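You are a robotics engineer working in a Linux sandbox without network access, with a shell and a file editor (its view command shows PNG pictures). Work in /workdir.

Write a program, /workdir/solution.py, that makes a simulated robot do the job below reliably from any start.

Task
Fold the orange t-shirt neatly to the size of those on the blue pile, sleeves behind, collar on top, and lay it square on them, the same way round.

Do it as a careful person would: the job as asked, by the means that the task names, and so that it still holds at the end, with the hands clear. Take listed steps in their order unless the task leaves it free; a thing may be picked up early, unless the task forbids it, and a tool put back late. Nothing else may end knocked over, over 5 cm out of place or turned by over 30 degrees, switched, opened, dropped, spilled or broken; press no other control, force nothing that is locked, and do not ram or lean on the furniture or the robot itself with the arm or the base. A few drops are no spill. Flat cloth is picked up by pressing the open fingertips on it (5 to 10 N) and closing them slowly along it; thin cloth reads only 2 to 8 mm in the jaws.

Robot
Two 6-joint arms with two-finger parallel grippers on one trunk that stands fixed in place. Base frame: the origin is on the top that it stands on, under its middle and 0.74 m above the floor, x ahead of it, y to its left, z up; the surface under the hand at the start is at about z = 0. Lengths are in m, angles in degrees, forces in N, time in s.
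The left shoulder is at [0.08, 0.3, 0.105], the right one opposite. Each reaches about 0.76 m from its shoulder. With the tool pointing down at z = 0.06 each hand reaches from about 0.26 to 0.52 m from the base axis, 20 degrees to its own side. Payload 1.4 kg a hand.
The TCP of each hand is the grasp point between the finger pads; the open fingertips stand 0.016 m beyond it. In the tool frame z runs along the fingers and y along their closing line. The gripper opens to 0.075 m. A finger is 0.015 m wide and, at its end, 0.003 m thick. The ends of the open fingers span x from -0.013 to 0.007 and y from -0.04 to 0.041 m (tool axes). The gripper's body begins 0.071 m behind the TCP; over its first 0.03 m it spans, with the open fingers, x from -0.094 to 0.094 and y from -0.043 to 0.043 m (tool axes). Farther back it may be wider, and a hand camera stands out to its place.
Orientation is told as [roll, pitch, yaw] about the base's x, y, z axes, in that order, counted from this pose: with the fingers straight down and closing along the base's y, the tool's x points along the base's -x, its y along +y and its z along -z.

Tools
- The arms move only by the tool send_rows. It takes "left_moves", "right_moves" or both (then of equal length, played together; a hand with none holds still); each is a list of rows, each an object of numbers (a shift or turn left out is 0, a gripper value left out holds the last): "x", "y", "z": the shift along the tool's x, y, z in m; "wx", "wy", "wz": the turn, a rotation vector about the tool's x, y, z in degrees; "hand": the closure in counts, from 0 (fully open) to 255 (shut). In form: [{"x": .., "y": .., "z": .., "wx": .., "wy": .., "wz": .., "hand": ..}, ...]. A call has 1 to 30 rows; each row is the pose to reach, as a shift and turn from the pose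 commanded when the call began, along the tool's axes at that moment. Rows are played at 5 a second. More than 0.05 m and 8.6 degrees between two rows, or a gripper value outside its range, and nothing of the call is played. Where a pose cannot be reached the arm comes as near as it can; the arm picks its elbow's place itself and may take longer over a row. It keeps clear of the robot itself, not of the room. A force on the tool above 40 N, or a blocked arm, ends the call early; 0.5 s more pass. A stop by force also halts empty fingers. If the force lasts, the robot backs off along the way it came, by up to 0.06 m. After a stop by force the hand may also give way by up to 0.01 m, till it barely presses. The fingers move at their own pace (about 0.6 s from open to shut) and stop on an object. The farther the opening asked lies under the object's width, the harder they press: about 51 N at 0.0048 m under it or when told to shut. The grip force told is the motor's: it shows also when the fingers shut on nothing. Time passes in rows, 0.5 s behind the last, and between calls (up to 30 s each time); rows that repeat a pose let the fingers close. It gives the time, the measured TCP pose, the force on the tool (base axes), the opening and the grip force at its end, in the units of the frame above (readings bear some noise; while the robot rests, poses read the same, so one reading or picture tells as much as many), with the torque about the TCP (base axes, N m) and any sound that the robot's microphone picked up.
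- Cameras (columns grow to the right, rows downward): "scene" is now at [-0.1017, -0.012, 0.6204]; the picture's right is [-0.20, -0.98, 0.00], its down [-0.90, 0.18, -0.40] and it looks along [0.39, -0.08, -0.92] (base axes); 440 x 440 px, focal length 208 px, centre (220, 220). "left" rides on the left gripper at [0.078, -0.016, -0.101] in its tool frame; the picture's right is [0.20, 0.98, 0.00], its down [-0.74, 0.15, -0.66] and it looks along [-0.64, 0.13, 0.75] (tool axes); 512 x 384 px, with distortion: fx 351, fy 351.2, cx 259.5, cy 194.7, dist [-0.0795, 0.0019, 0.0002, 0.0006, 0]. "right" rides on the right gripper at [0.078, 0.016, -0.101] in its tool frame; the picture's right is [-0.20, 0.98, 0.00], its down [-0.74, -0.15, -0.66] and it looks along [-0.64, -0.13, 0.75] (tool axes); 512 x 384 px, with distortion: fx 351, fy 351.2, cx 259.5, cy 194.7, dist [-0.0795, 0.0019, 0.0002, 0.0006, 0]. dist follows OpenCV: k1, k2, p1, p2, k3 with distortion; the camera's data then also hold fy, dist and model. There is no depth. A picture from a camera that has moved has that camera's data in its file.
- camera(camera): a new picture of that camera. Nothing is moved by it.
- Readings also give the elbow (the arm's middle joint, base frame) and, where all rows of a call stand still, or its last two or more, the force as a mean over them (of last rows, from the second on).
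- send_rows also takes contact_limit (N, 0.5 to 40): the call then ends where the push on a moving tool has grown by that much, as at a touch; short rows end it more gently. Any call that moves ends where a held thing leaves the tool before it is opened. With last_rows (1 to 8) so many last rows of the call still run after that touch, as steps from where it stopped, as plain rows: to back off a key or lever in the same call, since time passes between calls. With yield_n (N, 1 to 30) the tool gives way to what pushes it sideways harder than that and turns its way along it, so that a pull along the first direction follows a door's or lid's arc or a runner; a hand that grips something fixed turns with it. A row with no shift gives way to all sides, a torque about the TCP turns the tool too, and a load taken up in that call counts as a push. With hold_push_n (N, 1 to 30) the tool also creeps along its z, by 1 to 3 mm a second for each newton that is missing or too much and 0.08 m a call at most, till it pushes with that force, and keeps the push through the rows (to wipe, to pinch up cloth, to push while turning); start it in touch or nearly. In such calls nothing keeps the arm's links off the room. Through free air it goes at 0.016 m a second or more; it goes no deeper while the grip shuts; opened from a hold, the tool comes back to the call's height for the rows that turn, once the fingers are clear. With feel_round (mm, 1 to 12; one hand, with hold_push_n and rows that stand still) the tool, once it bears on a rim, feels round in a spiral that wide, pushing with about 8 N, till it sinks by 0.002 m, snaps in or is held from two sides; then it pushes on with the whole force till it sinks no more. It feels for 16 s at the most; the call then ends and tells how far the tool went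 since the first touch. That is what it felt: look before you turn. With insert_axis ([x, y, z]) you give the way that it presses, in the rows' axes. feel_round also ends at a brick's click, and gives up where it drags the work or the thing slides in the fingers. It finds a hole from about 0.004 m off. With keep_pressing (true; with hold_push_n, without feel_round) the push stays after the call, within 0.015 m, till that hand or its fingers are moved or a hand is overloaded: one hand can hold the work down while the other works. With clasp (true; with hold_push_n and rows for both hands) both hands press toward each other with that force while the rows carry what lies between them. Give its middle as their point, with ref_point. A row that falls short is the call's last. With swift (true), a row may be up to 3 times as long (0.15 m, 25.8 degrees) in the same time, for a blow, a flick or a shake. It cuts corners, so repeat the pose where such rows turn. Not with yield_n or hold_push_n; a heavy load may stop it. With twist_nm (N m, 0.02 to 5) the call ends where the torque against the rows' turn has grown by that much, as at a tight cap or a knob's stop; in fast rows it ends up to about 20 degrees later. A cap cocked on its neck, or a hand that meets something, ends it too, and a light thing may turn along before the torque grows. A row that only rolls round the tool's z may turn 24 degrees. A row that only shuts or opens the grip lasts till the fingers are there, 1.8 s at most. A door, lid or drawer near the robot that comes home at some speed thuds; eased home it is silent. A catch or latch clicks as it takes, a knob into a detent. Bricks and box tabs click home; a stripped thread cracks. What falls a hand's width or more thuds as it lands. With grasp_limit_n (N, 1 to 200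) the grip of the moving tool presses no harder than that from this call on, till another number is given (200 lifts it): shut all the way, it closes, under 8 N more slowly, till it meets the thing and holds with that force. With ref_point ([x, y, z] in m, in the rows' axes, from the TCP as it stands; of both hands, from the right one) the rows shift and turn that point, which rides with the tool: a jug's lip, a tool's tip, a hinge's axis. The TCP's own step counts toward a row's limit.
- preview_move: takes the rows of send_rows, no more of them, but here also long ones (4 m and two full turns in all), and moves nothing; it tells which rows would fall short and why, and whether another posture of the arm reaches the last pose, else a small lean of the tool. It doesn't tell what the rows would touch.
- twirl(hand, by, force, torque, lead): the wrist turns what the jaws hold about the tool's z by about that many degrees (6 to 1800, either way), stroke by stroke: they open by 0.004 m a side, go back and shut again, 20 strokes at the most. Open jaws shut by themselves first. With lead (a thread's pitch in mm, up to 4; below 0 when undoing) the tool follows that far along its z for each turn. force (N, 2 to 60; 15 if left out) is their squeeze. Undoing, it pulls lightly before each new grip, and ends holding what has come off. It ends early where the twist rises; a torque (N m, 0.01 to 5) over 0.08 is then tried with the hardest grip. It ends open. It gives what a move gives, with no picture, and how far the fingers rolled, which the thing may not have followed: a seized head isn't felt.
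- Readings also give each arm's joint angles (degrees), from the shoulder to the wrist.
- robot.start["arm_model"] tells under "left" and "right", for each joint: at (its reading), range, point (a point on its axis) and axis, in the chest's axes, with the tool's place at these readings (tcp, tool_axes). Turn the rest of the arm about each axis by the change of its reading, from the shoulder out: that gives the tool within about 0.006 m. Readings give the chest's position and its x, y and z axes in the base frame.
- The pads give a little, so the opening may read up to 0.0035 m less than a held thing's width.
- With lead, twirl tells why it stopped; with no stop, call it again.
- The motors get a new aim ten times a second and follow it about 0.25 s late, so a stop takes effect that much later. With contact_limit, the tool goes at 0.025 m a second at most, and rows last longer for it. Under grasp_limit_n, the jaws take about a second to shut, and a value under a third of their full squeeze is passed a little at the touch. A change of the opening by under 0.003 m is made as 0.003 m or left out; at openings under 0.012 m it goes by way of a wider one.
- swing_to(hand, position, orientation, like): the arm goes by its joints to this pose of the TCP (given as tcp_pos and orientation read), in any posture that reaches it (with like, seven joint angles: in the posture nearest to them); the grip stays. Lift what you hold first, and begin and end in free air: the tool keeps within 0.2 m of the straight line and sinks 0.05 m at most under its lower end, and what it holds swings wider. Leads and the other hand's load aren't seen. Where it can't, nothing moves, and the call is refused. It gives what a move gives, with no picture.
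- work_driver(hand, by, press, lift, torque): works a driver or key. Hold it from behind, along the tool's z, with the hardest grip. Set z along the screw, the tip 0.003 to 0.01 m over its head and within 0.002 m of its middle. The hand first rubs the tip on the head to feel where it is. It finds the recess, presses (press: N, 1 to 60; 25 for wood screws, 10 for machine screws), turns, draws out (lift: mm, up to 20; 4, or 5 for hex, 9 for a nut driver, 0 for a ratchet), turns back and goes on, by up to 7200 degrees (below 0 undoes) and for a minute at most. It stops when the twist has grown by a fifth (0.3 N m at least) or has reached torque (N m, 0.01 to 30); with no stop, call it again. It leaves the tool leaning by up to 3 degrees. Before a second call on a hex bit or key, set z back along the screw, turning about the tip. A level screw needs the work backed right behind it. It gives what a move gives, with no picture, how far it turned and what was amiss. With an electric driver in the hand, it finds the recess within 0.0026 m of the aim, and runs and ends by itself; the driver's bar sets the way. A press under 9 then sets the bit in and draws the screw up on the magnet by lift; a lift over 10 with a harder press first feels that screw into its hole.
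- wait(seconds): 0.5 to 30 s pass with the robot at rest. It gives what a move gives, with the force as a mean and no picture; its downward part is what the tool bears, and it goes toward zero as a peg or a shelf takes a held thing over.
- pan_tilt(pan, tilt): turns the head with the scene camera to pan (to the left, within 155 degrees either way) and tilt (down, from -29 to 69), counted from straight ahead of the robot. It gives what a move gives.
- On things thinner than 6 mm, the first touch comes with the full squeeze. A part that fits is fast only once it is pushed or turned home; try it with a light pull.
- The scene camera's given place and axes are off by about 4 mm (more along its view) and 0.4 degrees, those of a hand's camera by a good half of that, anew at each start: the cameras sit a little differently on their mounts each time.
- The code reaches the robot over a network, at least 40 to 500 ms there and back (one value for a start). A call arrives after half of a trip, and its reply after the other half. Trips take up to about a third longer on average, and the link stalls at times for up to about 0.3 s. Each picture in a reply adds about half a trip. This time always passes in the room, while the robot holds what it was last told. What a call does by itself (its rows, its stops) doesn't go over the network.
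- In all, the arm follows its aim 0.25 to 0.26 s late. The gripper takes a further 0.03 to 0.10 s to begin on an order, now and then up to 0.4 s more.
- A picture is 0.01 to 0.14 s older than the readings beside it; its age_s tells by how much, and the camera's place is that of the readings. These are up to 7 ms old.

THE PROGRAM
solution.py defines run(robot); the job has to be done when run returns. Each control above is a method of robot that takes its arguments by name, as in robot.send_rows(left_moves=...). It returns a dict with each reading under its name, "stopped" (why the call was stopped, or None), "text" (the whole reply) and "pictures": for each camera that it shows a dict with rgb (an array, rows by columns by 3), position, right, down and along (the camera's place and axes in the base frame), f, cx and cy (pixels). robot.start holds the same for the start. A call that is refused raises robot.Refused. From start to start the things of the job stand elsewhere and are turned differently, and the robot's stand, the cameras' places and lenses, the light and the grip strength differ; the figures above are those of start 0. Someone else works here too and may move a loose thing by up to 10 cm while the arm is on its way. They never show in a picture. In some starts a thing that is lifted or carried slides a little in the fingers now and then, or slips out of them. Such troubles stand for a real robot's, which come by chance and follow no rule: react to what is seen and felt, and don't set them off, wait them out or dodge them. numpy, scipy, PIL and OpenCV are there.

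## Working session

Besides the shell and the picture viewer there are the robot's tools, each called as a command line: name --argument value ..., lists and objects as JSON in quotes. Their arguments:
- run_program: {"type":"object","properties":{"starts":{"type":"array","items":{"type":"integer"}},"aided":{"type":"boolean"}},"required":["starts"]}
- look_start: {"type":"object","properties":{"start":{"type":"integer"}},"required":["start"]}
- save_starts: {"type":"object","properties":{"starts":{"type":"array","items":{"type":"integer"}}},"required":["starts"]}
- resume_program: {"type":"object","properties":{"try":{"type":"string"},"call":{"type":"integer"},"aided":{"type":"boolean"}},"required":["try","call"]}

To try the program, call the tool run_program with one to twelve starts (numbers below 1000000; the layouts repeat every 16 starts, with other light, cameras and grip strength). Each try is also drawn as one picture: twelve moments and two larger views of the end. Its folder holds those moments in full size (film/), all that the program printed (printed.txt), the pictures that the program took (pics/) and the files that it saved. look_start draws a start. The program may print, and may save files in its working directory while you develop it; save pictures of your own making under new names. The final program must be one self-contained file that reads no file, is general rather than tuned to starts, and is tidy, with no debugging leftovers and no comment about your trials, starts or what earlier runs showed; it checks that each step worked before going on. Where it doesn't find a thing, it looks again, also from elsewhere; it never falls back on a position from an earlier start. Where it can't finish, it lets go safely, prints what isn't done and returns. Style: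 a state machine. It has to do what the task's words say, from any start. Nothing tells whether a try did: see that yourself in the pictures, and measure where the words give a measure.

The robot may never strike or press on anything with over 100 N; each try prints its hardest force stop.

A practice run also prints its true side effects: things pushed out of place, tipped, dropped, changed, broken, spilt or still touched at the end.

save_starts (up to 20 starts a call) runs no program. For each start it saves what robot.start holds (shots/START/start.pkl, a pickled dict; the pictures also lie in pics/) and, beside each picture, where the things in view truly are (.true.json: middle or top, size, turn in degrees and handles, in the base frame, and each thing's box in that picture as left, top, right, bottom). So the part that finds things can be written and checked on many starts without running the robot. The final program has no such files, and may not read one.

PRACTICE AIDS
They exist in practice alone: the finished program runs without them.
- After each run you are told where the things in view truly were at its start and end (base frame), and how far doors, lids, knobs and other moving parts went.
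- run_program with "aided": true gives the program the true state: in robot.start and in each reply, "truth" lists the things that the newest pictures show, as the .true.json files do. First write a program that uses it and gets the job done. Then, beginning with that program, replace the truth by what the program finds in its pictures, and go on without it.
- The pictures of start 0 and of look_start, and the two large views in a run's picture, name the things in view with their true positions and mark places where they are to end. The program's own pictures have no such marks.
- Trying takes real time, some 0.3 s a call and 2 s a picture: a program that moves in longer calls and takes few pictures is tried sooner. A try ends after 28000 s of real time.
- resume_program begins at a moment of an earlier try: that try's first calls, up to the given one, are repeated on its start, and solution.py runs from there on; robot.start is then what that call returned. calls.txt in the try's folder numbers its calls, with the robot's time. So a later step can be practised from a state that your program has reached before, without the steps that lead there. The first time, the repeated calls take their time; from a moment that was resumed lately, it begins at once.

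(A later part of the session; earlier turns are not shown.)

```bash
cd /workdir; cat src/c_things.py; cat dev/dbg.py
```

```text
# ---------------------------------------------------------------- the things on the table

# Half the outline of a t-shirt lying flat: u to the wearer's left, v from the neck's tips toward the hem.
HALF_SHIRT = np.array([[0.0, 0.012], [0.035, 0.009], [0.055, 0.0], [0.075, 0.015], [0.135, 0.041], [0.19, 0.07],
                       [0.25, 0.108], [0.196, 0.18], [0.16, 0.168], [0.16, 0.425]])
SHIRT_OUTLINE = np.vstack([HALF_SHIRT, HALF_SHIRT[:0:-1] * [-1, 1]])
SHIRT_LENGTH, SHIRT_MIDDLE, CHEST = 0.425, np.array([0.0, 0.2]), np.array([0.0, 0.14])
COLLAR_RADIUS = 0.047
CLOTH_TOP = 0.006
PACKET_LEVELS = np.array([0.008, 0.02])     # the folded shirt's edges lie between these heights
HELD_SHORTER = 0.006                        # the closed end springs out by this much when it is let go
PILE_RIM = np.array([0.037, 0.024])         # what the neck and the rounded edges add to the pile's length and width


def points_along(polygon, gap):
    ring = np.vstack([polygon, polygon[:1]])
    way = np.r_[0, np.cumsum(np.linalg.norm(np.diff(ring, axis=0), axis=1))]
    return resampled(ring, way, np.arange(0, way[-1], gap))


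def filled(polygon):
    return cv2.fillPoly(np.zeros(MAP_SHAPE, np.uint8), [np.round(8 * to_cell(polygon)).astype(np.int32)], 1, shift=3) > 0


def outline_of(patch):
    contours = cv2.findContours(patch.astype(np.uint8), cv2.RETR_EXTERNAL, cv2.CHAIN_APPROX_NONE)[0]
    return from_cell(max(contours, key=len)[:, 0])


SHIRT_RIM = points_along(SHIRT_OUTLINE, 0.008)


def measure_table(table, picture):
    """Finds how far the robot's own top goes, and whether floor shows beside it, so that no wall stands there."""
    view = cv2.blur(top_view(picture, 0.0), (3, 3))
    bare = ~cv2.dilate((is_orange(view) | is_blue(view)).astype(np.uint8), disc(5)).astype(bool)
    x, y = MAP_XY[:, 0, 0], MAP_XY[0, :, 1]
    middle = np.abs(y) < 0.25
    colour = np.log(view + 1.0)
    colour -= np.median(colour[bare & middle & ((x > 0.12) & (x < 0.4))[:, None]], axis=0)
    bright = colour[..., 1] > -0.6
    alike = bright & (np.abs(colour[..., 0] - colour[..., 2]) < 0.075)
    ahead = (alike | ~bare)[:, middle].mean(1) > 0.3
    table.far = x[~ahead & (x > 0.3)].min(initial=0.7)
    rows = (x > 0.15) & (x < table.far)
    aside = (alike | ~bare)[rows].mean(0) > 0.4
    for side, sign in SIGN.items():
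        table.edge[side] = np.abs(y[~aside & (sign * y > 0.25)]).min(initial=0.5)
        floor = ~bright[x > 0.17][:, np.abs(sign * y - table.edge[side] - 0.05) < 0.03].any(1)
        table.room[side] = table.edge[side] + (0.11 if floor.mean() > 0.12 else -0.01)


def enclosing_oblong(points, toward):
    """The tightest rectangle round most of the points, its axis the nearest to toward."""
    axes = direction(heading(np.asarray(toward)) + np.radians(np.arange(-45, 45, 0.5)))
    spans = [np.percentile(points @ way.T, [1.5, 98.5], axis=0) for way in (axes, left_of(axes))]
    best = ndimage.gaussian_filter1d(np.ptp(spans[0], axis=0) * np.ptp(spans[1], axis=0), 3, mode="wrap").argmin()
    (along, across), axis = (span[:, best] for span in spans), axes[best]
    return Oblong(along.mean() * axis + across.mean() * left_of(axis), axis, np.ptp(along) / 0.97, np.ptp(across) / 0.97)


def find_pile(picture, top):
    """The blue pile, its axis pointing to the collar; None where it isn't seen."""
    view = top_view(picture, top)
    footprint = blue_patch(view) & blue_patch(top_view(picture, top / 3))
    if footprint.sum() * CELL ** 2 < 0.02:
        return None
    pile = enclosing_oblong(MAP_XY[footprint][::3], [1, 0])
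    if pile.width > pile.length:
        pile = Oblong(pile.centre, left_of(pile.axis), pile.width, pile.length)
    shade = np.log(view[..., 2] + 1.0)
    seams = np.maximum(cv2.GaussianBlur(shade, (0, 0), 3) - cv2.GaussianBlur(shade, (0, 0), 1), 0) ** 2
    along, across = np.moveaxis(pile.own(MAP_XY), -1, 0)
    inner = (signed_distance(footprint) > 0.016) & (np.abs(across) < 0.055)
    marks = [seams[inner & (np.abs(sign * along - 0.27 * pile.length) < 0.025)].mean() for sign in (1, -1)]
    axis = pile.axis * np.sign(marks[0] - marks[1])
    return Oblong(pile.centre + 0.004 * axis, axis, pile.length + PILE_RIM[0], pile.width + PILE_RIM[1])


def track_pile(picture, pile, top):
    """The pile where the blue that shows now puts it; cloth or a hand may hide any part of it."""
    view = top_view(picture, top)
    blue = is_blue(view) & is_blue(top_view(picture, top / 3))
    bare = ~(is_blue(view) | is_orange(view) | is_dark(view))
    spots = np.stack(np.meshgrid(*[np.linspace(-0.475, 0.475, 20)] * 2), -1).reshape(-1, 2)
    spots = spots * ([pile.length, pile.width] - PILE_RIM) - [0.004, 0]
    return matched(pile, spots, 1, blue - 0.5 * bare, 0.12, np.radians(32), 1.5)


def corners_of(patch):
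    """The patch's protruding corners: where each is, the way into the cloth, and how sharp it is (0 to 1)."""
    outline, weights = outline_of(patch), disc(18) / disc(18).sum()
    cover = cv2.filter2D(patch.astype(np.float32), -1, weights)
    centres = cv2.filter2D(MAP_XY * patch[..., None], -1, weights)
    share = ndimage.gaussian_filter1d(sample(cover, outline), 2, mode="wrap")
    tips = (share == ndimage.minimum_filter1d(share, 41, mode="wrap")) & (share < 0.47)
    return [(tip, unit(sample(centres, tip) / sample(cover, tip) - tip), np.clip((0.47 - part) / 0.2, 0, 1))
            for tip, part in zip(outline[tips], share[tips])]


def print_shows(view, patch, where=True):
    """Whether the pale print on the shirt's chest is to be seen."""
    red, blue = view[..., 0] + 1.0, view[..., 2]
    whole = cv2.morphologyEx(patch.astype(np.uint8), cv2.MORPH_CLOSE, disc(6)) > 0
    pale = (1 - blue / red < 0.6 * np.median((1 - blue / red)[patch])) & (red > 0.9 * np.median(red[patch]))
    return (pale & where & (signed_distance(whole) > 0.005)).sum() * CELL ** 2 > 0.0002


class Shirt:
    """The flat shirt's outline laid over the cloth in a top view, so that as much of their borders agree as can."""

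    def __init__(self, view, table, expected=None, face_up=None):
        self.patch, self.table = orange_patch(view), table
        self.depth = signed_distance(self.patch)
        fits = [self._refined(*guess) for guess in self._guesses(expected)]
        self.score, self.neck, self.down = max(fits, key=lambda fit: fit[0])
        self.across = left_of(self.down)
        self.score /= max(0.87, 1 - self.overhangs(SHIRT_RIM).mean())
        chest = (np.abs(self.own(MAP_XY) - CHEST) < 0.075).all(-1) & (table.inside(MAP_XY) > 0.01)
        self.face_up = print_shows(view, self.patch, chest) if face_up is None else face_up
        self.across *= 1 if self.face_up else -1

    def point(self, uv):
        return self.neck + np.asarray(uv) @ [self.across, self.down]

    def own(self, xy):
        return (xy - self.neck) @ np.c_[self.across, self.down]

    def shows(self, uv, radius, within=0.011):
        """The share of the outline round this point that is seen as the cloth's border, or can't be seen."""
        near = SHIRT_RIM[np.linalg.norm(SHIRT_RIM - uv, axis=1) < radius]
        return ((np.abs(sample(self.depth, self.point(near))) < within) | self.overhangs(near)).mean()

    def overhangs(self, uv):
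        return (self.table.inside(self.point(uv)) < 0) & (sample(self.depth, self.point(uv)) < -0.008)

    def _guesses(self, expected):
        coarse, half = 3 * CELL, 52
        cloth = cv2.resize(self.patch.astype(np.float32), None, fx=1 / 3, fy=1 / 3, interpolation=cv2.INTER_AREA)
        cloth = np.pad(cloth, half)
        offsets = -coarse * np.stack(np.meshgrid(*[np.arange(-half, half + 1)] * 2, indexing="ij"), -1)
        found = []
        angles = np.radians(np.arange(0, 360, 4)) if expected is None else heading(expected) + np.radians(np.arange(-15, 16, 3))
        for down in direction(angles):
            weights = shirt_weights(offsets @ np.c_[left_of(down), down] + SHIRT_MIDDLE)
            _, score, _, cell = cv2.minMaxLoc(cv2.matchTemplate(cloth, weights.astype(np.float32), cv2.TM_CCORR))
            found.append((score, from_cell(3 * np.array(cell) + 1) - SHIRT_MIDDLE[1] * down, heading(down)))
        scores = np.array([guess[0] for guess in found])
        peaks = np.flatnonzero(scores == ndimage.maximum_filter1d(scores, 7, mode="wrap"))
        return [found[k][1:] for k in peaks[np.argsort(-scores[peaks])[:3]]]

    def _refined(self, neck, angle):
        cloth = MAP_XY[::2, ::2][self.patch[::2, ::2]]

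        def misfit(change):
            down = direction(angle + 5 * change[2])
            return -shirt_weights((cloth - neck - change[:2]) @ np.c_[left_of(down), down]).sum() * (2 * CELL) ** 2

        best = optimize.minimize(misfit, np.zeros(3), method="Nelder-Mead", options={
            "initial_simplex": 0.005 * np.vstack([np.zeros(3), np.eye(3)]), "xatol": 3e-4, "fatol": 1e-3})
        return -best.fun, neck + best.x[:2], direction(angle + 5 * best.x[2])


def weights_by_depth(depth, blur=0.009):
    """Cloth counts just inside the outline and against outside it: summed up, the metres of border that agree."""
    return depth / blur ** 2 * np.exp(-0.5 * (depth / blur) ** 2) - 40 * np.clip(-depth / 0.02 - 0.5, 0, 1)


SHIRT_WEIGHTS = weights_by_depth(signed_distance(filled(SHIRT_OUTLINE + [0.4, -0.2])))


def shirt_weights(uv):
    cells = to_cell(uv + [0.4, -0.2])
    return ndimage.map_coordinates(SHIRT_WEIGHTS, [cells[..., 1], cells[..., 0]], order=1, mode="nearest")


def orange_between(picture, levels):
    return np.logical_and.reduce([orange_patch(top_view(picture, level)) for level in levels])


class Folded(Oblong):
    """The folded shirt as the scene camera sees it, its axis the nearest to toward."""

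    def __init__(self, picture, levels, toward):
        self.patch = orange_between(picture, levels)
        if self.patch.sum() * CELL ** 2 < 0.005:
            raise Trouble("the shirt is not to be seen")
        box = enclosing_oblong(MAP_XY[self.patch][::3], toward)
        super().__init__(box.centre, box.axis, box.length, box.width)
        self.fill = self.patch.sum() * CELL ** 2 / (self.length * self.width)
        self.overhang = self.distance(outline_of(self.patch)).max()

    def neat(self, lengths, widths):
        return (lengths[0] < self.length < lengths[1] and widths[0] < self.width < widths[1]
                and self.fill > 0.92 and self.overhang < 0.018)


def collar_aside(view, packet):
    """How far the collar's seam lies beside the packet's middle line."""
    shade = np.log(view[..., 0] + 1.0)
    seams = (cv2.GaussianBlur(shade, (0, 0), 3) - cv2.GaussianBlur(shade, (0, 0), 1)).clip(-0.03, 0.05)
    seams *= signed_distance(orange_patch(view)) > 0.005
    arc = COLLAR_RADIUS * direction(np.radians(np.arange(-70, 71, 5)))
    collar = matched(packet.moved(packet.point(0.015 - packet.length / 2, 0), packet.axis), arc, 1, seams, 0.04, 0.2, 0.3)
    return abs(packet.own(collar.centre)[1])


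def band_shift(evidence, middle, way, size):
    """How far from this middle a band of that size has to be shifted along way to cover the most evidence."""
    shifts, count = np.arange(-20, 21) * CELL, round(size / CELL)
    along, across = np.meshgrid((np.arange(count + 40) - (count + 39) / 2) * CELL, np.linspace(-0.02, 0.02, 11))
    profile = sample(evidence, middle + along[..., None] * way + across[..., None] * left_of(way)).mean(0)
    scores = np.convolve(profile, np.ones(count), "valid") - 100 * np.abs(shifts)
    return np.average(shifts, weights=np.exp(scores - scores.max()))


def seen_on_pile(picture, goal, top):
    """Where the packet lies that should be at this goal; the hands that hold it may hide some of its edges."""
    evidence = np.where(orange_between(picture, top + PACKET_LEVELS), 1, is_dark(top_view(picture, top + PACKET_LEVELS.mean())) - 1)
    rear, front = (band_shift(evidence, goal.point(along, 0), left_of(goal.axis), goal.width) for along in (-0.05, 0.03))
    ahead = band_shift(evidence, goal.point(-HELD_SHORTER / 2, (rear + front) / 2), goal.axis, goal.length - HELD_SHORTER - 0.01)
    return goal.moved(goal.point(ahead, (rear + front) / 2), goal.axis + (front - rear) / 0.08 * left_of(goal.axis))
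import sys,os,time,pickle,warnings,traceback,json
warnings.simplefilter('ignore')
START=int(''.join(ch for ch in os.getcwd().split('start')[-1].split('_')[0] if ch.isdigit()) or 0) if 'start' in os.getcwd() else -1
class Spy:
    def __init__(s,r): s.r=r; s.start=r.start; s.n=0; s.log=open('log.txt','w'); s.truth=r.start.get('truth'); s.t0=time.time(); s.clock=0
    def note(s,*a): print('#%d t%.0f'%(s.n,s.clock),*a,file=s.log,flush=True)
    def __getattr__(s,name):
        def f(**k):
            s.n+=1
            try: r=getattr(s.r,name)(**k)
            except Exception as e:
                print(s.n,name,'REFUSED',e,file=s.log,flush=True); raise
            s.clock=r.get('clock',s.clock)
            if r.get('truth') is not None: s.truth=r['truth']
            msg=''
            if 'left_tcp_pos' in r:
                for h in ('left','right'):
                    if h+'_moves' in k or k.get('hand')==h: msg+=' %s %s F%s w%.4f g%.0f'%(h[0].upper(),r[h+'_tcp_pos'],r[h+'_ft_force'],r[h+'_gripper_width'],r[h+'_grip_force'])
                if name=='send_rows': msg+=' n=%d'%len(k.get('left_moves') or k.get('right_moves'))
            if r.get('stopped'): msg+=' STOP '+str(r['stopped'])
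            if name=='send_rows':
                extra=[l for l in r['text'].split('\n') if not l.startswith(('left_','right_','chest','clock','head pan','left joints allow','right joints allow'))]
                if extra: msg+=' | '+' | '.join(extra)
            if name=='camera':
                pickle.dump({'pic':r['pictures'][k['camera']],'truth':r.get('truth')},open('cam%03d.pkl'%s.n,'wb'))
                msg+=' '+k['camera']
                for t in r.get('truth') or []:
                    if 'orange' in t['name']: msg+=' oc %s neck %s open %s top %s'%(t.get('own_corners'),t.get('neck'),t.get('lies_open'),t.get('top_z'))
            print('  %d %s t%.1f w%.0f%s'%(s.n,name,s.clock,time.time()-s.t0,msg),file=s.log,flush=True)
            return r
        return f
    def tee(s):
        t=[x for x in s.truth or [] if 'orange' in x['name']]
        return t[0] if t else None
def save_top(spy,view,tag,pts=(),lines=(),truth=True):
    im=np.ascontiguousarray(view[...,::-1]).copy()
    t=spy.tee() if truth else None
    if t and 'own_corners' in t:
        for p,c,l in zip(t['own_corners']+[t['neck']],[(0,255,0)]*2+[(255,255,0)]*2+[(255,0,255)],'01234'):
            cv2.circle(im,tuple(int(v) for v in to_cell(np.array(p[:2]))),3,c,-1)
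    for p in pts: cv2.drawMarker(im,tuple(int(v) for v in to_cell(np.array(p[:2]))),(0,0,255),cv2.MARKER_CROSS,9,1)
    for l in lines: cv2.polylines(im,[to_cell(np.array(l)[:,:2]).round().astype(np.int32)],False,(255,255,255),1)
    cv2.imwrite('t%03d_%s.jpg'%(spy.n,tag),im[50:410,50:550],[cv2.IMWRITE_JPEG_QUALITY,92])
def true_pose(robot):
    t=robot.tee()
    if not t or 'corners' not in t: return
    c=np.array(t['corners'])[:,:2]; n=np.array(t['neck'])[:2]; m=c.mean(0)
    e=[c[1]-c[0]+c[2]-c[3],c[2]-c[1]+c[3]-c[0]]; e=max(e+[-e[0],-e[1]],key=lambda v:unit(v)@(m-n)); w=abs((c[2]-c[0])@left_of(unit(e)))
    b=max([x for x in robot.start['truth']+robot.truth if 'blue' in x['name']][::-1],key=lambda x:x['centre'][2]>0.02); ax=direction(np.radians(b['yaw']+90)); ax*=np.sign(ax@e); P=Oblong(b['centre'][:2],ax,0.229,0.189)
    robot.note('TRUE mid',P.own(m).round(3),'turn %.0f'%np.degrees(nearest_turn(heading(e)-heading(ax),0)),'size %.3f x %.3f'%(np.linalg.norm(e)/2,w),'neck',P.own(n).round(3),'top',t['top_z'],'pile',b['centre'][:2],b['yaw'])
```

```bash
cd /workdir; cat src/d_moves.py
```

```text
# ---------------------------------------------------------------- handling cloth

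PRESS_Z = -0.004                            # aimed at this far under the top, the fingertips press with 5 to 10 N
PRESS_LAG = (0.003, 0.022)                  # and stay above their aim by this much, and this share of their reach
HEAP_TOP = 0.025
ALL_LAYERS = 0.0033                         # the jaws read at least this on the whole packet
ROLL_LIMIT = np.radians(105)
HANG_CLEAR, SWING_OUT = 0.055, 0.02         # hanging cloth clears the table by this; it is swung out beyond its place
CROSS_TRAVEL = 0.34                         # from the shoulders' foremost point to their last; it sets the packet's length
# The way still to go, the height, and the share of the roll that the wrists have made.
CROSS_ARC = ((CROSS_TRAVEL, 0.13, 0), (0.21, 0.175, 0.5), (0.105, 0.15, 1), (0.03, 0.08, 1), (0, 0.032, 1))
CROSS_TAUT = 0.003                          # each hand keeps this far outward, so that the neck doesn't sag
CROSS_ROLL = np.radians(75)                 # rolled inward, the fingers let the collar turn over with the rest


def azimuth(side, xy):
    return heading(np.asarray(xy)[..., :2] - ARM_BASE[side])


def wrist_pose(side, tip, pitch, roll=0.0):
    return tip, wrist_frame(side, tip, np.array([pitch, 0.0, roll]))


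PARKED = {side: wrist_pose(side, np.array([0.4, 0.31 * SIGN[side], 0.34]), np.radians(-22)) for side in SIDES}


def park(hands, sides=SIDES):
    """Takes the hands up and out of the scene camera's way."""
    sides = [side for side in sides if side in hands.adrift or np.linalg.norm(hands.tip(side) - PARKED[side][0]) > 0.002]
    up = {side: [(at(hands.tip(side)[:2], max(hands.tip(side)[2], 0.15)), None, FULL_OPENING)] for side in sides}
    away = {side: up[side] + [(*PARKED[side], None)] for side in sides}
    with contextlib.suppress(Stopped):
        if not hands.adrift & set(sides) and sides and hands.can_follow(away):
            hands.follow(away, step=0.12, swift=True)
        elif sides and hands.can_follow(up):
            hands.follow(up)
    for side in sorted(sides, key=lambda side: -SIGN[side] * hands.tip(side)[1]):
        if side in hands.adrift or np.linalg.norm(hands.measured(side)[0] - PARKED[side][0]) > 0.025:
            hands.swing(side, *PARKED[side])


class Grip:
    """A pinch at a spot. At a border one finger stays on the spot and the other sweeps in from outside."""

    def __init__(self, spot, inward, opening=0.048, slack=90, border=True, floor=0.0, thick=False):
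        self.spot, self.inward, self.opening, self.slack, self.border = spot, unit(inward), opening, slack, border
        self.frame, self.floor, self.thick = None, floor, thick

    def tip(self, frame, opening, z):
        closing = frame[..., 1]
        return at(self.spot, self.floor + z) - closing * (closing[..., :2] @ self.inward)[..., None] * self.border * opening / 2

    def pose(self, opening, z):
        return self.tip(self.frame, opening, z), self.frame, opening

    def make_room(self, table):
        """Moves inward where the outer finger would stand off the table or at the pile; on the pile, well inside its top."""
        pile = table.pile
        if self.floor >= table.pile_top:
            self.opening, self.border, within = 0.04, False, np.array([pile.length, pile.width]) / 2 - [0.055, 0.045]
            self.spot = pile.point(*np.clip(pile.own(self.spot), -within, within))
        outer = self.spot - self.opening * self.inward
        crowded = min(0.026 - pile.distance(outer), 0.015)
        self.spot = self.spot + self.inward * self.border * np.clip(max(0.012 - table.inside(outer), crowded), 0, 0.04)

    def choices(self, table, side, goal, turn):
        """The frames that can make it, with their costs; later the hand is to come to each goal, turned by its turn."""
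        twist, flip, tilt = (np.radians(values.ravel()) for values in np.meshgrid(
            np.linspace(-self.slack, self.slack, 2 * int(np.ceil(self.slack / 15)) + 1), (-90, 90), np.arange(-50, 51, 5)))
        lean = turned(-at(left_of(self.inward), 0), np.radians(9 if self.thick else 4) * self.border)
        frames = lean @ tool_frame(heading(self.inward) + twist + flip, tilt)
        tips = self.tip(frames, self.opening, 0.0)
        usable = table.usable(side, tips, frames) & table.usable(side, tips + [0, 0, 0.04], frames)
        fingers = balls_on_hand(tips, frames, np.array([[0, sign * (self.opening / 2 + out), -up] for sign in (-1, 1)
                                                        for out, up in ((0, 0), (0.01, table.pile_top))]))
        usable &= (table.pile.distance(fingers[..., :2]).min(-1) > 0.014) | (self.floor >= table.pile_top)
        usable &= table.inside(fingers[:, ::2, :2]).min(-1) > 0.003
        roll = solve_arm(side, tips, frames)[0][:, 5]
        later_rolls = roll[:, None] - turn + azimuth(side, goal) - azimuth(side, self.spot)
        excess = np.maximum(0, np.abs(later_rolls).max(-1) - ROLL_LIMIT)
        costs = 2 * tilt ** 2 + 0.3 * np.abs(tilt) + 0.6 * np.abs(twist) + 0.02 * roll ** 4 + 0.4 * excess + 0.5 * excess ** 2
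        best = [k for k in costs.argsort() if usable[k]][:120]
        if not best:
            raise Trouble(f"the {side} hand cannot pinch at {self.spot.round(3)}")
        return frames[best], costs[best]


def choose_frames(hands, grips, goals, turns=(0.0, 0.0)):
    """Gives each grip the frame that suits it, the two arms clear of each other; returns the cost of them."""
    turns = dict(zip(SIDES, np.broadcast_to(turns, 2)))
    for grip in grips.values():
        grip.make_room(hands.table)
    options = {side: grips[side].choices(hands.table, side, goals[side], turns[side]) if side in grips
               else (hands.aim[side][1][None], np.zeros(1)) for side in SIDES}
    balls = {side: arm_balls(side, grips[side].tip(frames, 0, 0.01) if side in grips
                             else hands.tip(side)[None], frames) for side, (frames, _) in options.items()}
    room = room_between(balls["left"][:, None], balls["right"])
    costs = options["left"][1][:, None] + options["right"][1] + 60 * np.maximum(0, 0.03 - room)
    best = np.unravel_index(costs.argmin(), costs.shape)
    if room[best] < 2 * ARM_ROOM:
        raise Trouble("the hands would be in each other's way")
    for side, k in zip(SIDES, best):
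        if side in grips:
            grips[side].frame = options[side][0][k]
    return costs[best]


def pinch(hands, grips, patch, levels=(CLOTH_TOP,)):
    """Each hand looks at its spot, presses its open fingertips on it and closes them; an empty one tries again."""
    approach = {side: [grip.pose(grip.opening, z) for z in (0.12, 0.07)] for side, grip in grips.items()}
    if not hands.can_follow(approach):
        park(hands)
    hands.follow(approach, step=0.12, swift=True)
    waiting = dict(grips)
    for attempt in range(3):
        hands.follow({side: [grip.pose(grip.opening, 0.032)] for side, grip in waiting.items()})
        for side, grip in waiting.items():
            if attempt > 0:
                grip.spot = grip.spot + 0.009 * grip.inward * (grip.border and not grip.thick)
            elif patch is not None:
                grip.spot = sighted(hands, side, grip.spot, patch, grip.floor + np.array(levels))
        press = touch(hands, waiting, PRESS_Z - 0.002 * attempt)
        for side, grip in waiting.items():
            wanted = np.polyval(PRESS_LAG[::-1], np.linalg.norm(grip.spot - ARM_BASE[side])) * (1 + 0.2 * attempt)
            press[side] -= np.clip(wanted + hands.lag(side)[2], -0.012, 0.008 if patch is not None else 0.0)
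        steps = int(max(grip.opening for grip in waiting.values()) / 0.0095) + 1
        hands.follow({side: [grip.pose(opening, press[side]) for opening in np.linspace(grip.opening, 0, steps + 1)[1:]]
                      + [grip.pose(0, z) for z in (press[side] + 0.0015, press[side] + 0.003, max(press[side], 0) + 0.006, 0.022)]
                      for side, grip in waiting.items()})
        hands.robot.note("held", {s: hands.width(s) for s in waiting})  # DBG
        waiting = {side: grip for side, grip in grips.items()
                   if not hands.holds(side) or grip.thick and attempt < 2 and hands.width(side) < ALL_LAYERS}
        if not waiting:
            return
    raise Trouble("the fingers keep closing on nothing")


def touch(hands, grips, depth):
    """Sets the open fingertips down, less deep where that was too hard; returns the height aimed at for each hand."""
    try:
        hands.follow({side: [grip.pose(grip.opening, z) for z in (0.03, 0.015, 0.005, depth, depth)] for side, grip in grips.items()})
    except Stopped:
        depth += 0.006
        hands.follow({side: [grip.pose(grip.opening, z) for z in (0.03, 0.02, 0.012, 0.006, depth, depth)] for side, grip in grips.items()})
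    hands.robot.note("touch", {s: (hands.lag(s).round(4).tolist(), hands.reading[s + "_ft_force"][2]) for s in grips})  # DBG
    return dict.fromkeys(grips, depth)


def sighted(hands, side, spot, patch, levels):
    """Where this hand has to be sent to come to the spot, as its own camera sees it."""
    picture = hands.picture(side)
    hidden = finger_pixels(picture, *hands.measured(side), hands.width(side))
    shift, fit = seen_shift(picture, hidden, patch, levels, spot)
    hands.robot.note("shift", side, shift, "fit %.2f" % fit, "lag", hands.lag(side).round(4), "tilt %.0f" % np.degrees(np.arccos(-hands.aim[side][1][2, 2])))  # DBG
    if fit < 0.3:
        raise Trouble("the shirt is no longer where it was seen")
    return spot + shift + 0.5 * hands.lag(side)[:2]


def let_go(hands, sides, gap=0.028):
    paths = {}
    for side in sides:
        tip, fingers = hands.tip(side), hands.aim[side][1][:, 2]
        paths[side] = [(tip - back * fingers + [0, 0, up], None, opening) for back, up, opening in (
            (0, 0.002, gap), (0.008, 0.003, gap), (0.03, 0.005, gap), (0.04, 0.035, 0.06))]
    hands.follow(paths)


def fold_over(hands, inward, reach):
    """Carries each pinched edge in an arc over a line that lies reach inward of it."""
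    paths = {}
    for side, radius in reach.items():
        spot, frame, radius = hands.tip(side)[:2], hands.aim[side][1], radius - 0.004
        lean = np.radians(30) if radius < 0.08 else 0.0
        paths[side] = [(at(spot + radius * (1 - np.cos(angle)) * inward, 0.012 + 0.8 * radius * np.sin(angle)),
                        turned(at(left_of(inward), 0), lean * angle / np.pi) @ frame, None)
                       for angle in np.radians(np.arange(30, 181, 30))]
    hands.follow({side: paths.get(side, [(hands.tip(side), None, None)] * 6) for side in SIDES}, step=0.03)


def trial_paths(goals, frames, way):
    """The last of the shoulders' way in the cross fold, for the empty hands."""
    return {side: [(at(goal - back * way, z), frames[side], 0.02) for back, z in ((0.05, 0.13), (0.025, 0.085), (0, 0.04))]
            for side, goal in zip(SIDES, goals)}


def sight_goals(hands, paths, patch):
    """The empty hands try the places that they are to come to later; returns the corrected places."""
    hands.follow({side: path + path[-1:] for side, path in paths.items()}, step=0.12, swift=True)
    seen = np.array([sighted(hands, side, hands.tip(side)[:2], patch, [CLOTH_TOP]) for side in SIDES])
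    hands.follow({side: [(hands.tip(side) + [0, 0, 0.045], None, None)] for side in SIDES}, step=0.12, swift=True)
    return seen


def cross_paths(grips, ends, rolls, frames):
    """The shoulders' way in the cross fold: up and forward, which draws the strip along, then back over it."""
    paths = {}
    for side, (first, goal), (_, other_goal), roll in zip(SIDES, ends, ends[::-1], rolls):
        taut = CROSS_TAUT * unit(goal - other_goal)
        paths[side] = [(at(grips[side].spot, 0.05), None, None)] + [
            (at(goal + taut + back / CROSS_TRAVEL * (first - goal), z),
             frames[side] if frames and share == 1 else grips[side].frame @ turned(UPRIGHT, -share * roll), None)
            for back, z, share in CROSS_ARC]
    return paths


def brushing(grip, end, turn, level):
    """The way of open fingers that go along at one height, turning evenly, and then rise."""
    return [(at(grip.spot + share * (end - grip.spot), level + up), turned(UPRIGHT, share * turn) @ grip.frame, None)
            for share, up in [(0, 0.003)] + [(share, 0) for share in np.linspace(0, 1, 7)] + [(1, 0), (1, 0.02), (1, 0.05)]]


def stroke(hands, side, grip, end, turn, above):
    """Feels for the cloth's top with the open fingers and goes along that far above it; below 0 they press on it."""
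    hands.follow({side: [grip.pose(grip.opening, z) for z in (0.12, 0.05)]}, step=0.12, swift=True)
    hands.follow({side: [grip.pose(grip.opening, z) for z in (0.03, 0.015, 0.002, 0.002)]})
    hands.robot.note("stroke lag", hands.lag(side).round(4))  # DBG
    hands.follow({side: brushing(grip, end, turn, hands.measured(side)[0][2] + above)}, step=0.03)


class Held:
    """Cloth in the hands. A station gives their middle, its height, the slant of their line from y, and the pitch."""

    def __init__(self, hands, sides):
        self.hands, self.sides = hands, sides
        tips = np.array([hands.tip(side)[:2] for side in sides])
        self.middle, self.span = tips.mean(0), np.linalg.norm(tips[0] - tips[-1])
        self.slant = heading(-left_of(tips[0] - tips[-1])) if len(sides) == 2 else 0.0
        self.rolls = {side: wrist_angles(side, *hands.aim[side])[2] - azimuth(side, hands.tip(side)) + self.slant
                      for side in sides}

    def paths(self, stations):
        paths = {side: [] for side in self.sides}
        for middle, z, slant, pitch in stations:
            for side in self.sides:
                tip = at(middle + SIGN[side] * self.span / 2 * left_of(direction(slant)), z)
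                roll = np.clip(self.rolls[side] + azimuth(side, tip) - slant, -ROLL_LIMIT, ROLL_LIMIT)
                paths[side].append((*wrist_pose(side, tip, np.radians(pitch), roll), None))
        return paths

    def go(self, stations, step=0.045, swift=False):
        self.hands.follow(self.paths(stations), step, swift)

    def whole(self):
        return all(self.hands.holds(side) for side in self.sides)

    def measured_span(self):
        return np.linalg.norm(self.hands.measured("left")[0] - self.hands.measured("right")[0])

    def pull_taut(self, station, step):
        """Widens the span till the arms lag behind it."""
        while len(self.sides) == 2 and self.whole() and self.span < 0.55:
            self.hands.robot.note("span %.3f lag %.4f" % (self.span, self.span - self.measured_span()))  # DBG
            if self.span - self.measured_span() > 0.011:
                self.span = self.measured_span() + 0.001
                return
            self.span += step
            self.go([station])

    def hang(self, lay, depth, step):
        """Lifts the cloth free of the table and pulls it taut."""
        middle = np.array([0.4, np.clip(lay.middle[1], -0.08, 0.08)])
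        station = (middle, depth + HANG_CLEAR, 0.5 * lay.slant, -25)
        self.go([(self.middle, 0.12, self.slant, -80),
                 ((self.middle + middle) / 2, 0.75 * depth, (self.slant + station[2]) / 2, -45), station], 0.07, swift=True)
        self.pull_taut(station, step)

    def lay_down(self, lay, depth):
        """Shakes the cloth out, swings its lower end outward and draws it flat toward the robot."""
        top, start = depth + HANG_CLEAR, max(depth - 0.145, 0.2)
        for short in (0, 0.02, 0.04, 0.07, 0.1):
            far = depth + SWING_OUT - short
            strokes = [(start, top - drop, -25) for drop in (0, 0.09, 0, 0.09, 0, 0, 0)]
            strokes += [(out, top, -25) for out in np.linspace(start, far, 4)[1:]]
            strokes += [(min(z + 0.003, far - 0.75 * (top - z)), z, np.interp(z, (0.08, top), (-80, -25)))
                        for z in np.linspace(top, 0.09, round(top / 0.06))[1:]]
            strokes += [(0.055, 0.055, -83), (0.027, 0.03, -87), (0.01, 0.017, -91), (0.0, 0.006, -95)]
            try:
                rows = self.hands.plan(self.paths([(lay.middle + out * direction(lay.slant), z, lay.slant, pitch)
                                                   for out, z, pitch in strokes]), 0.1, swift=True)
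            except Trouble as trouble:
                self.hands.robot.note("lay shortened", short, trouble)  # DBG
                self.span -= short / 4
                continue
            self.hands.robot.note("lay", lay.middle.round(3), np.degrees(lay.slant).round(), "depth %.3f" % depth, len(strokes), len(rows[self.sides[0]]))  # DBG
            return self.hands.play(rows, swift=True)
        raise Trouble("the cloth cannot be laid where there is room for it")
```

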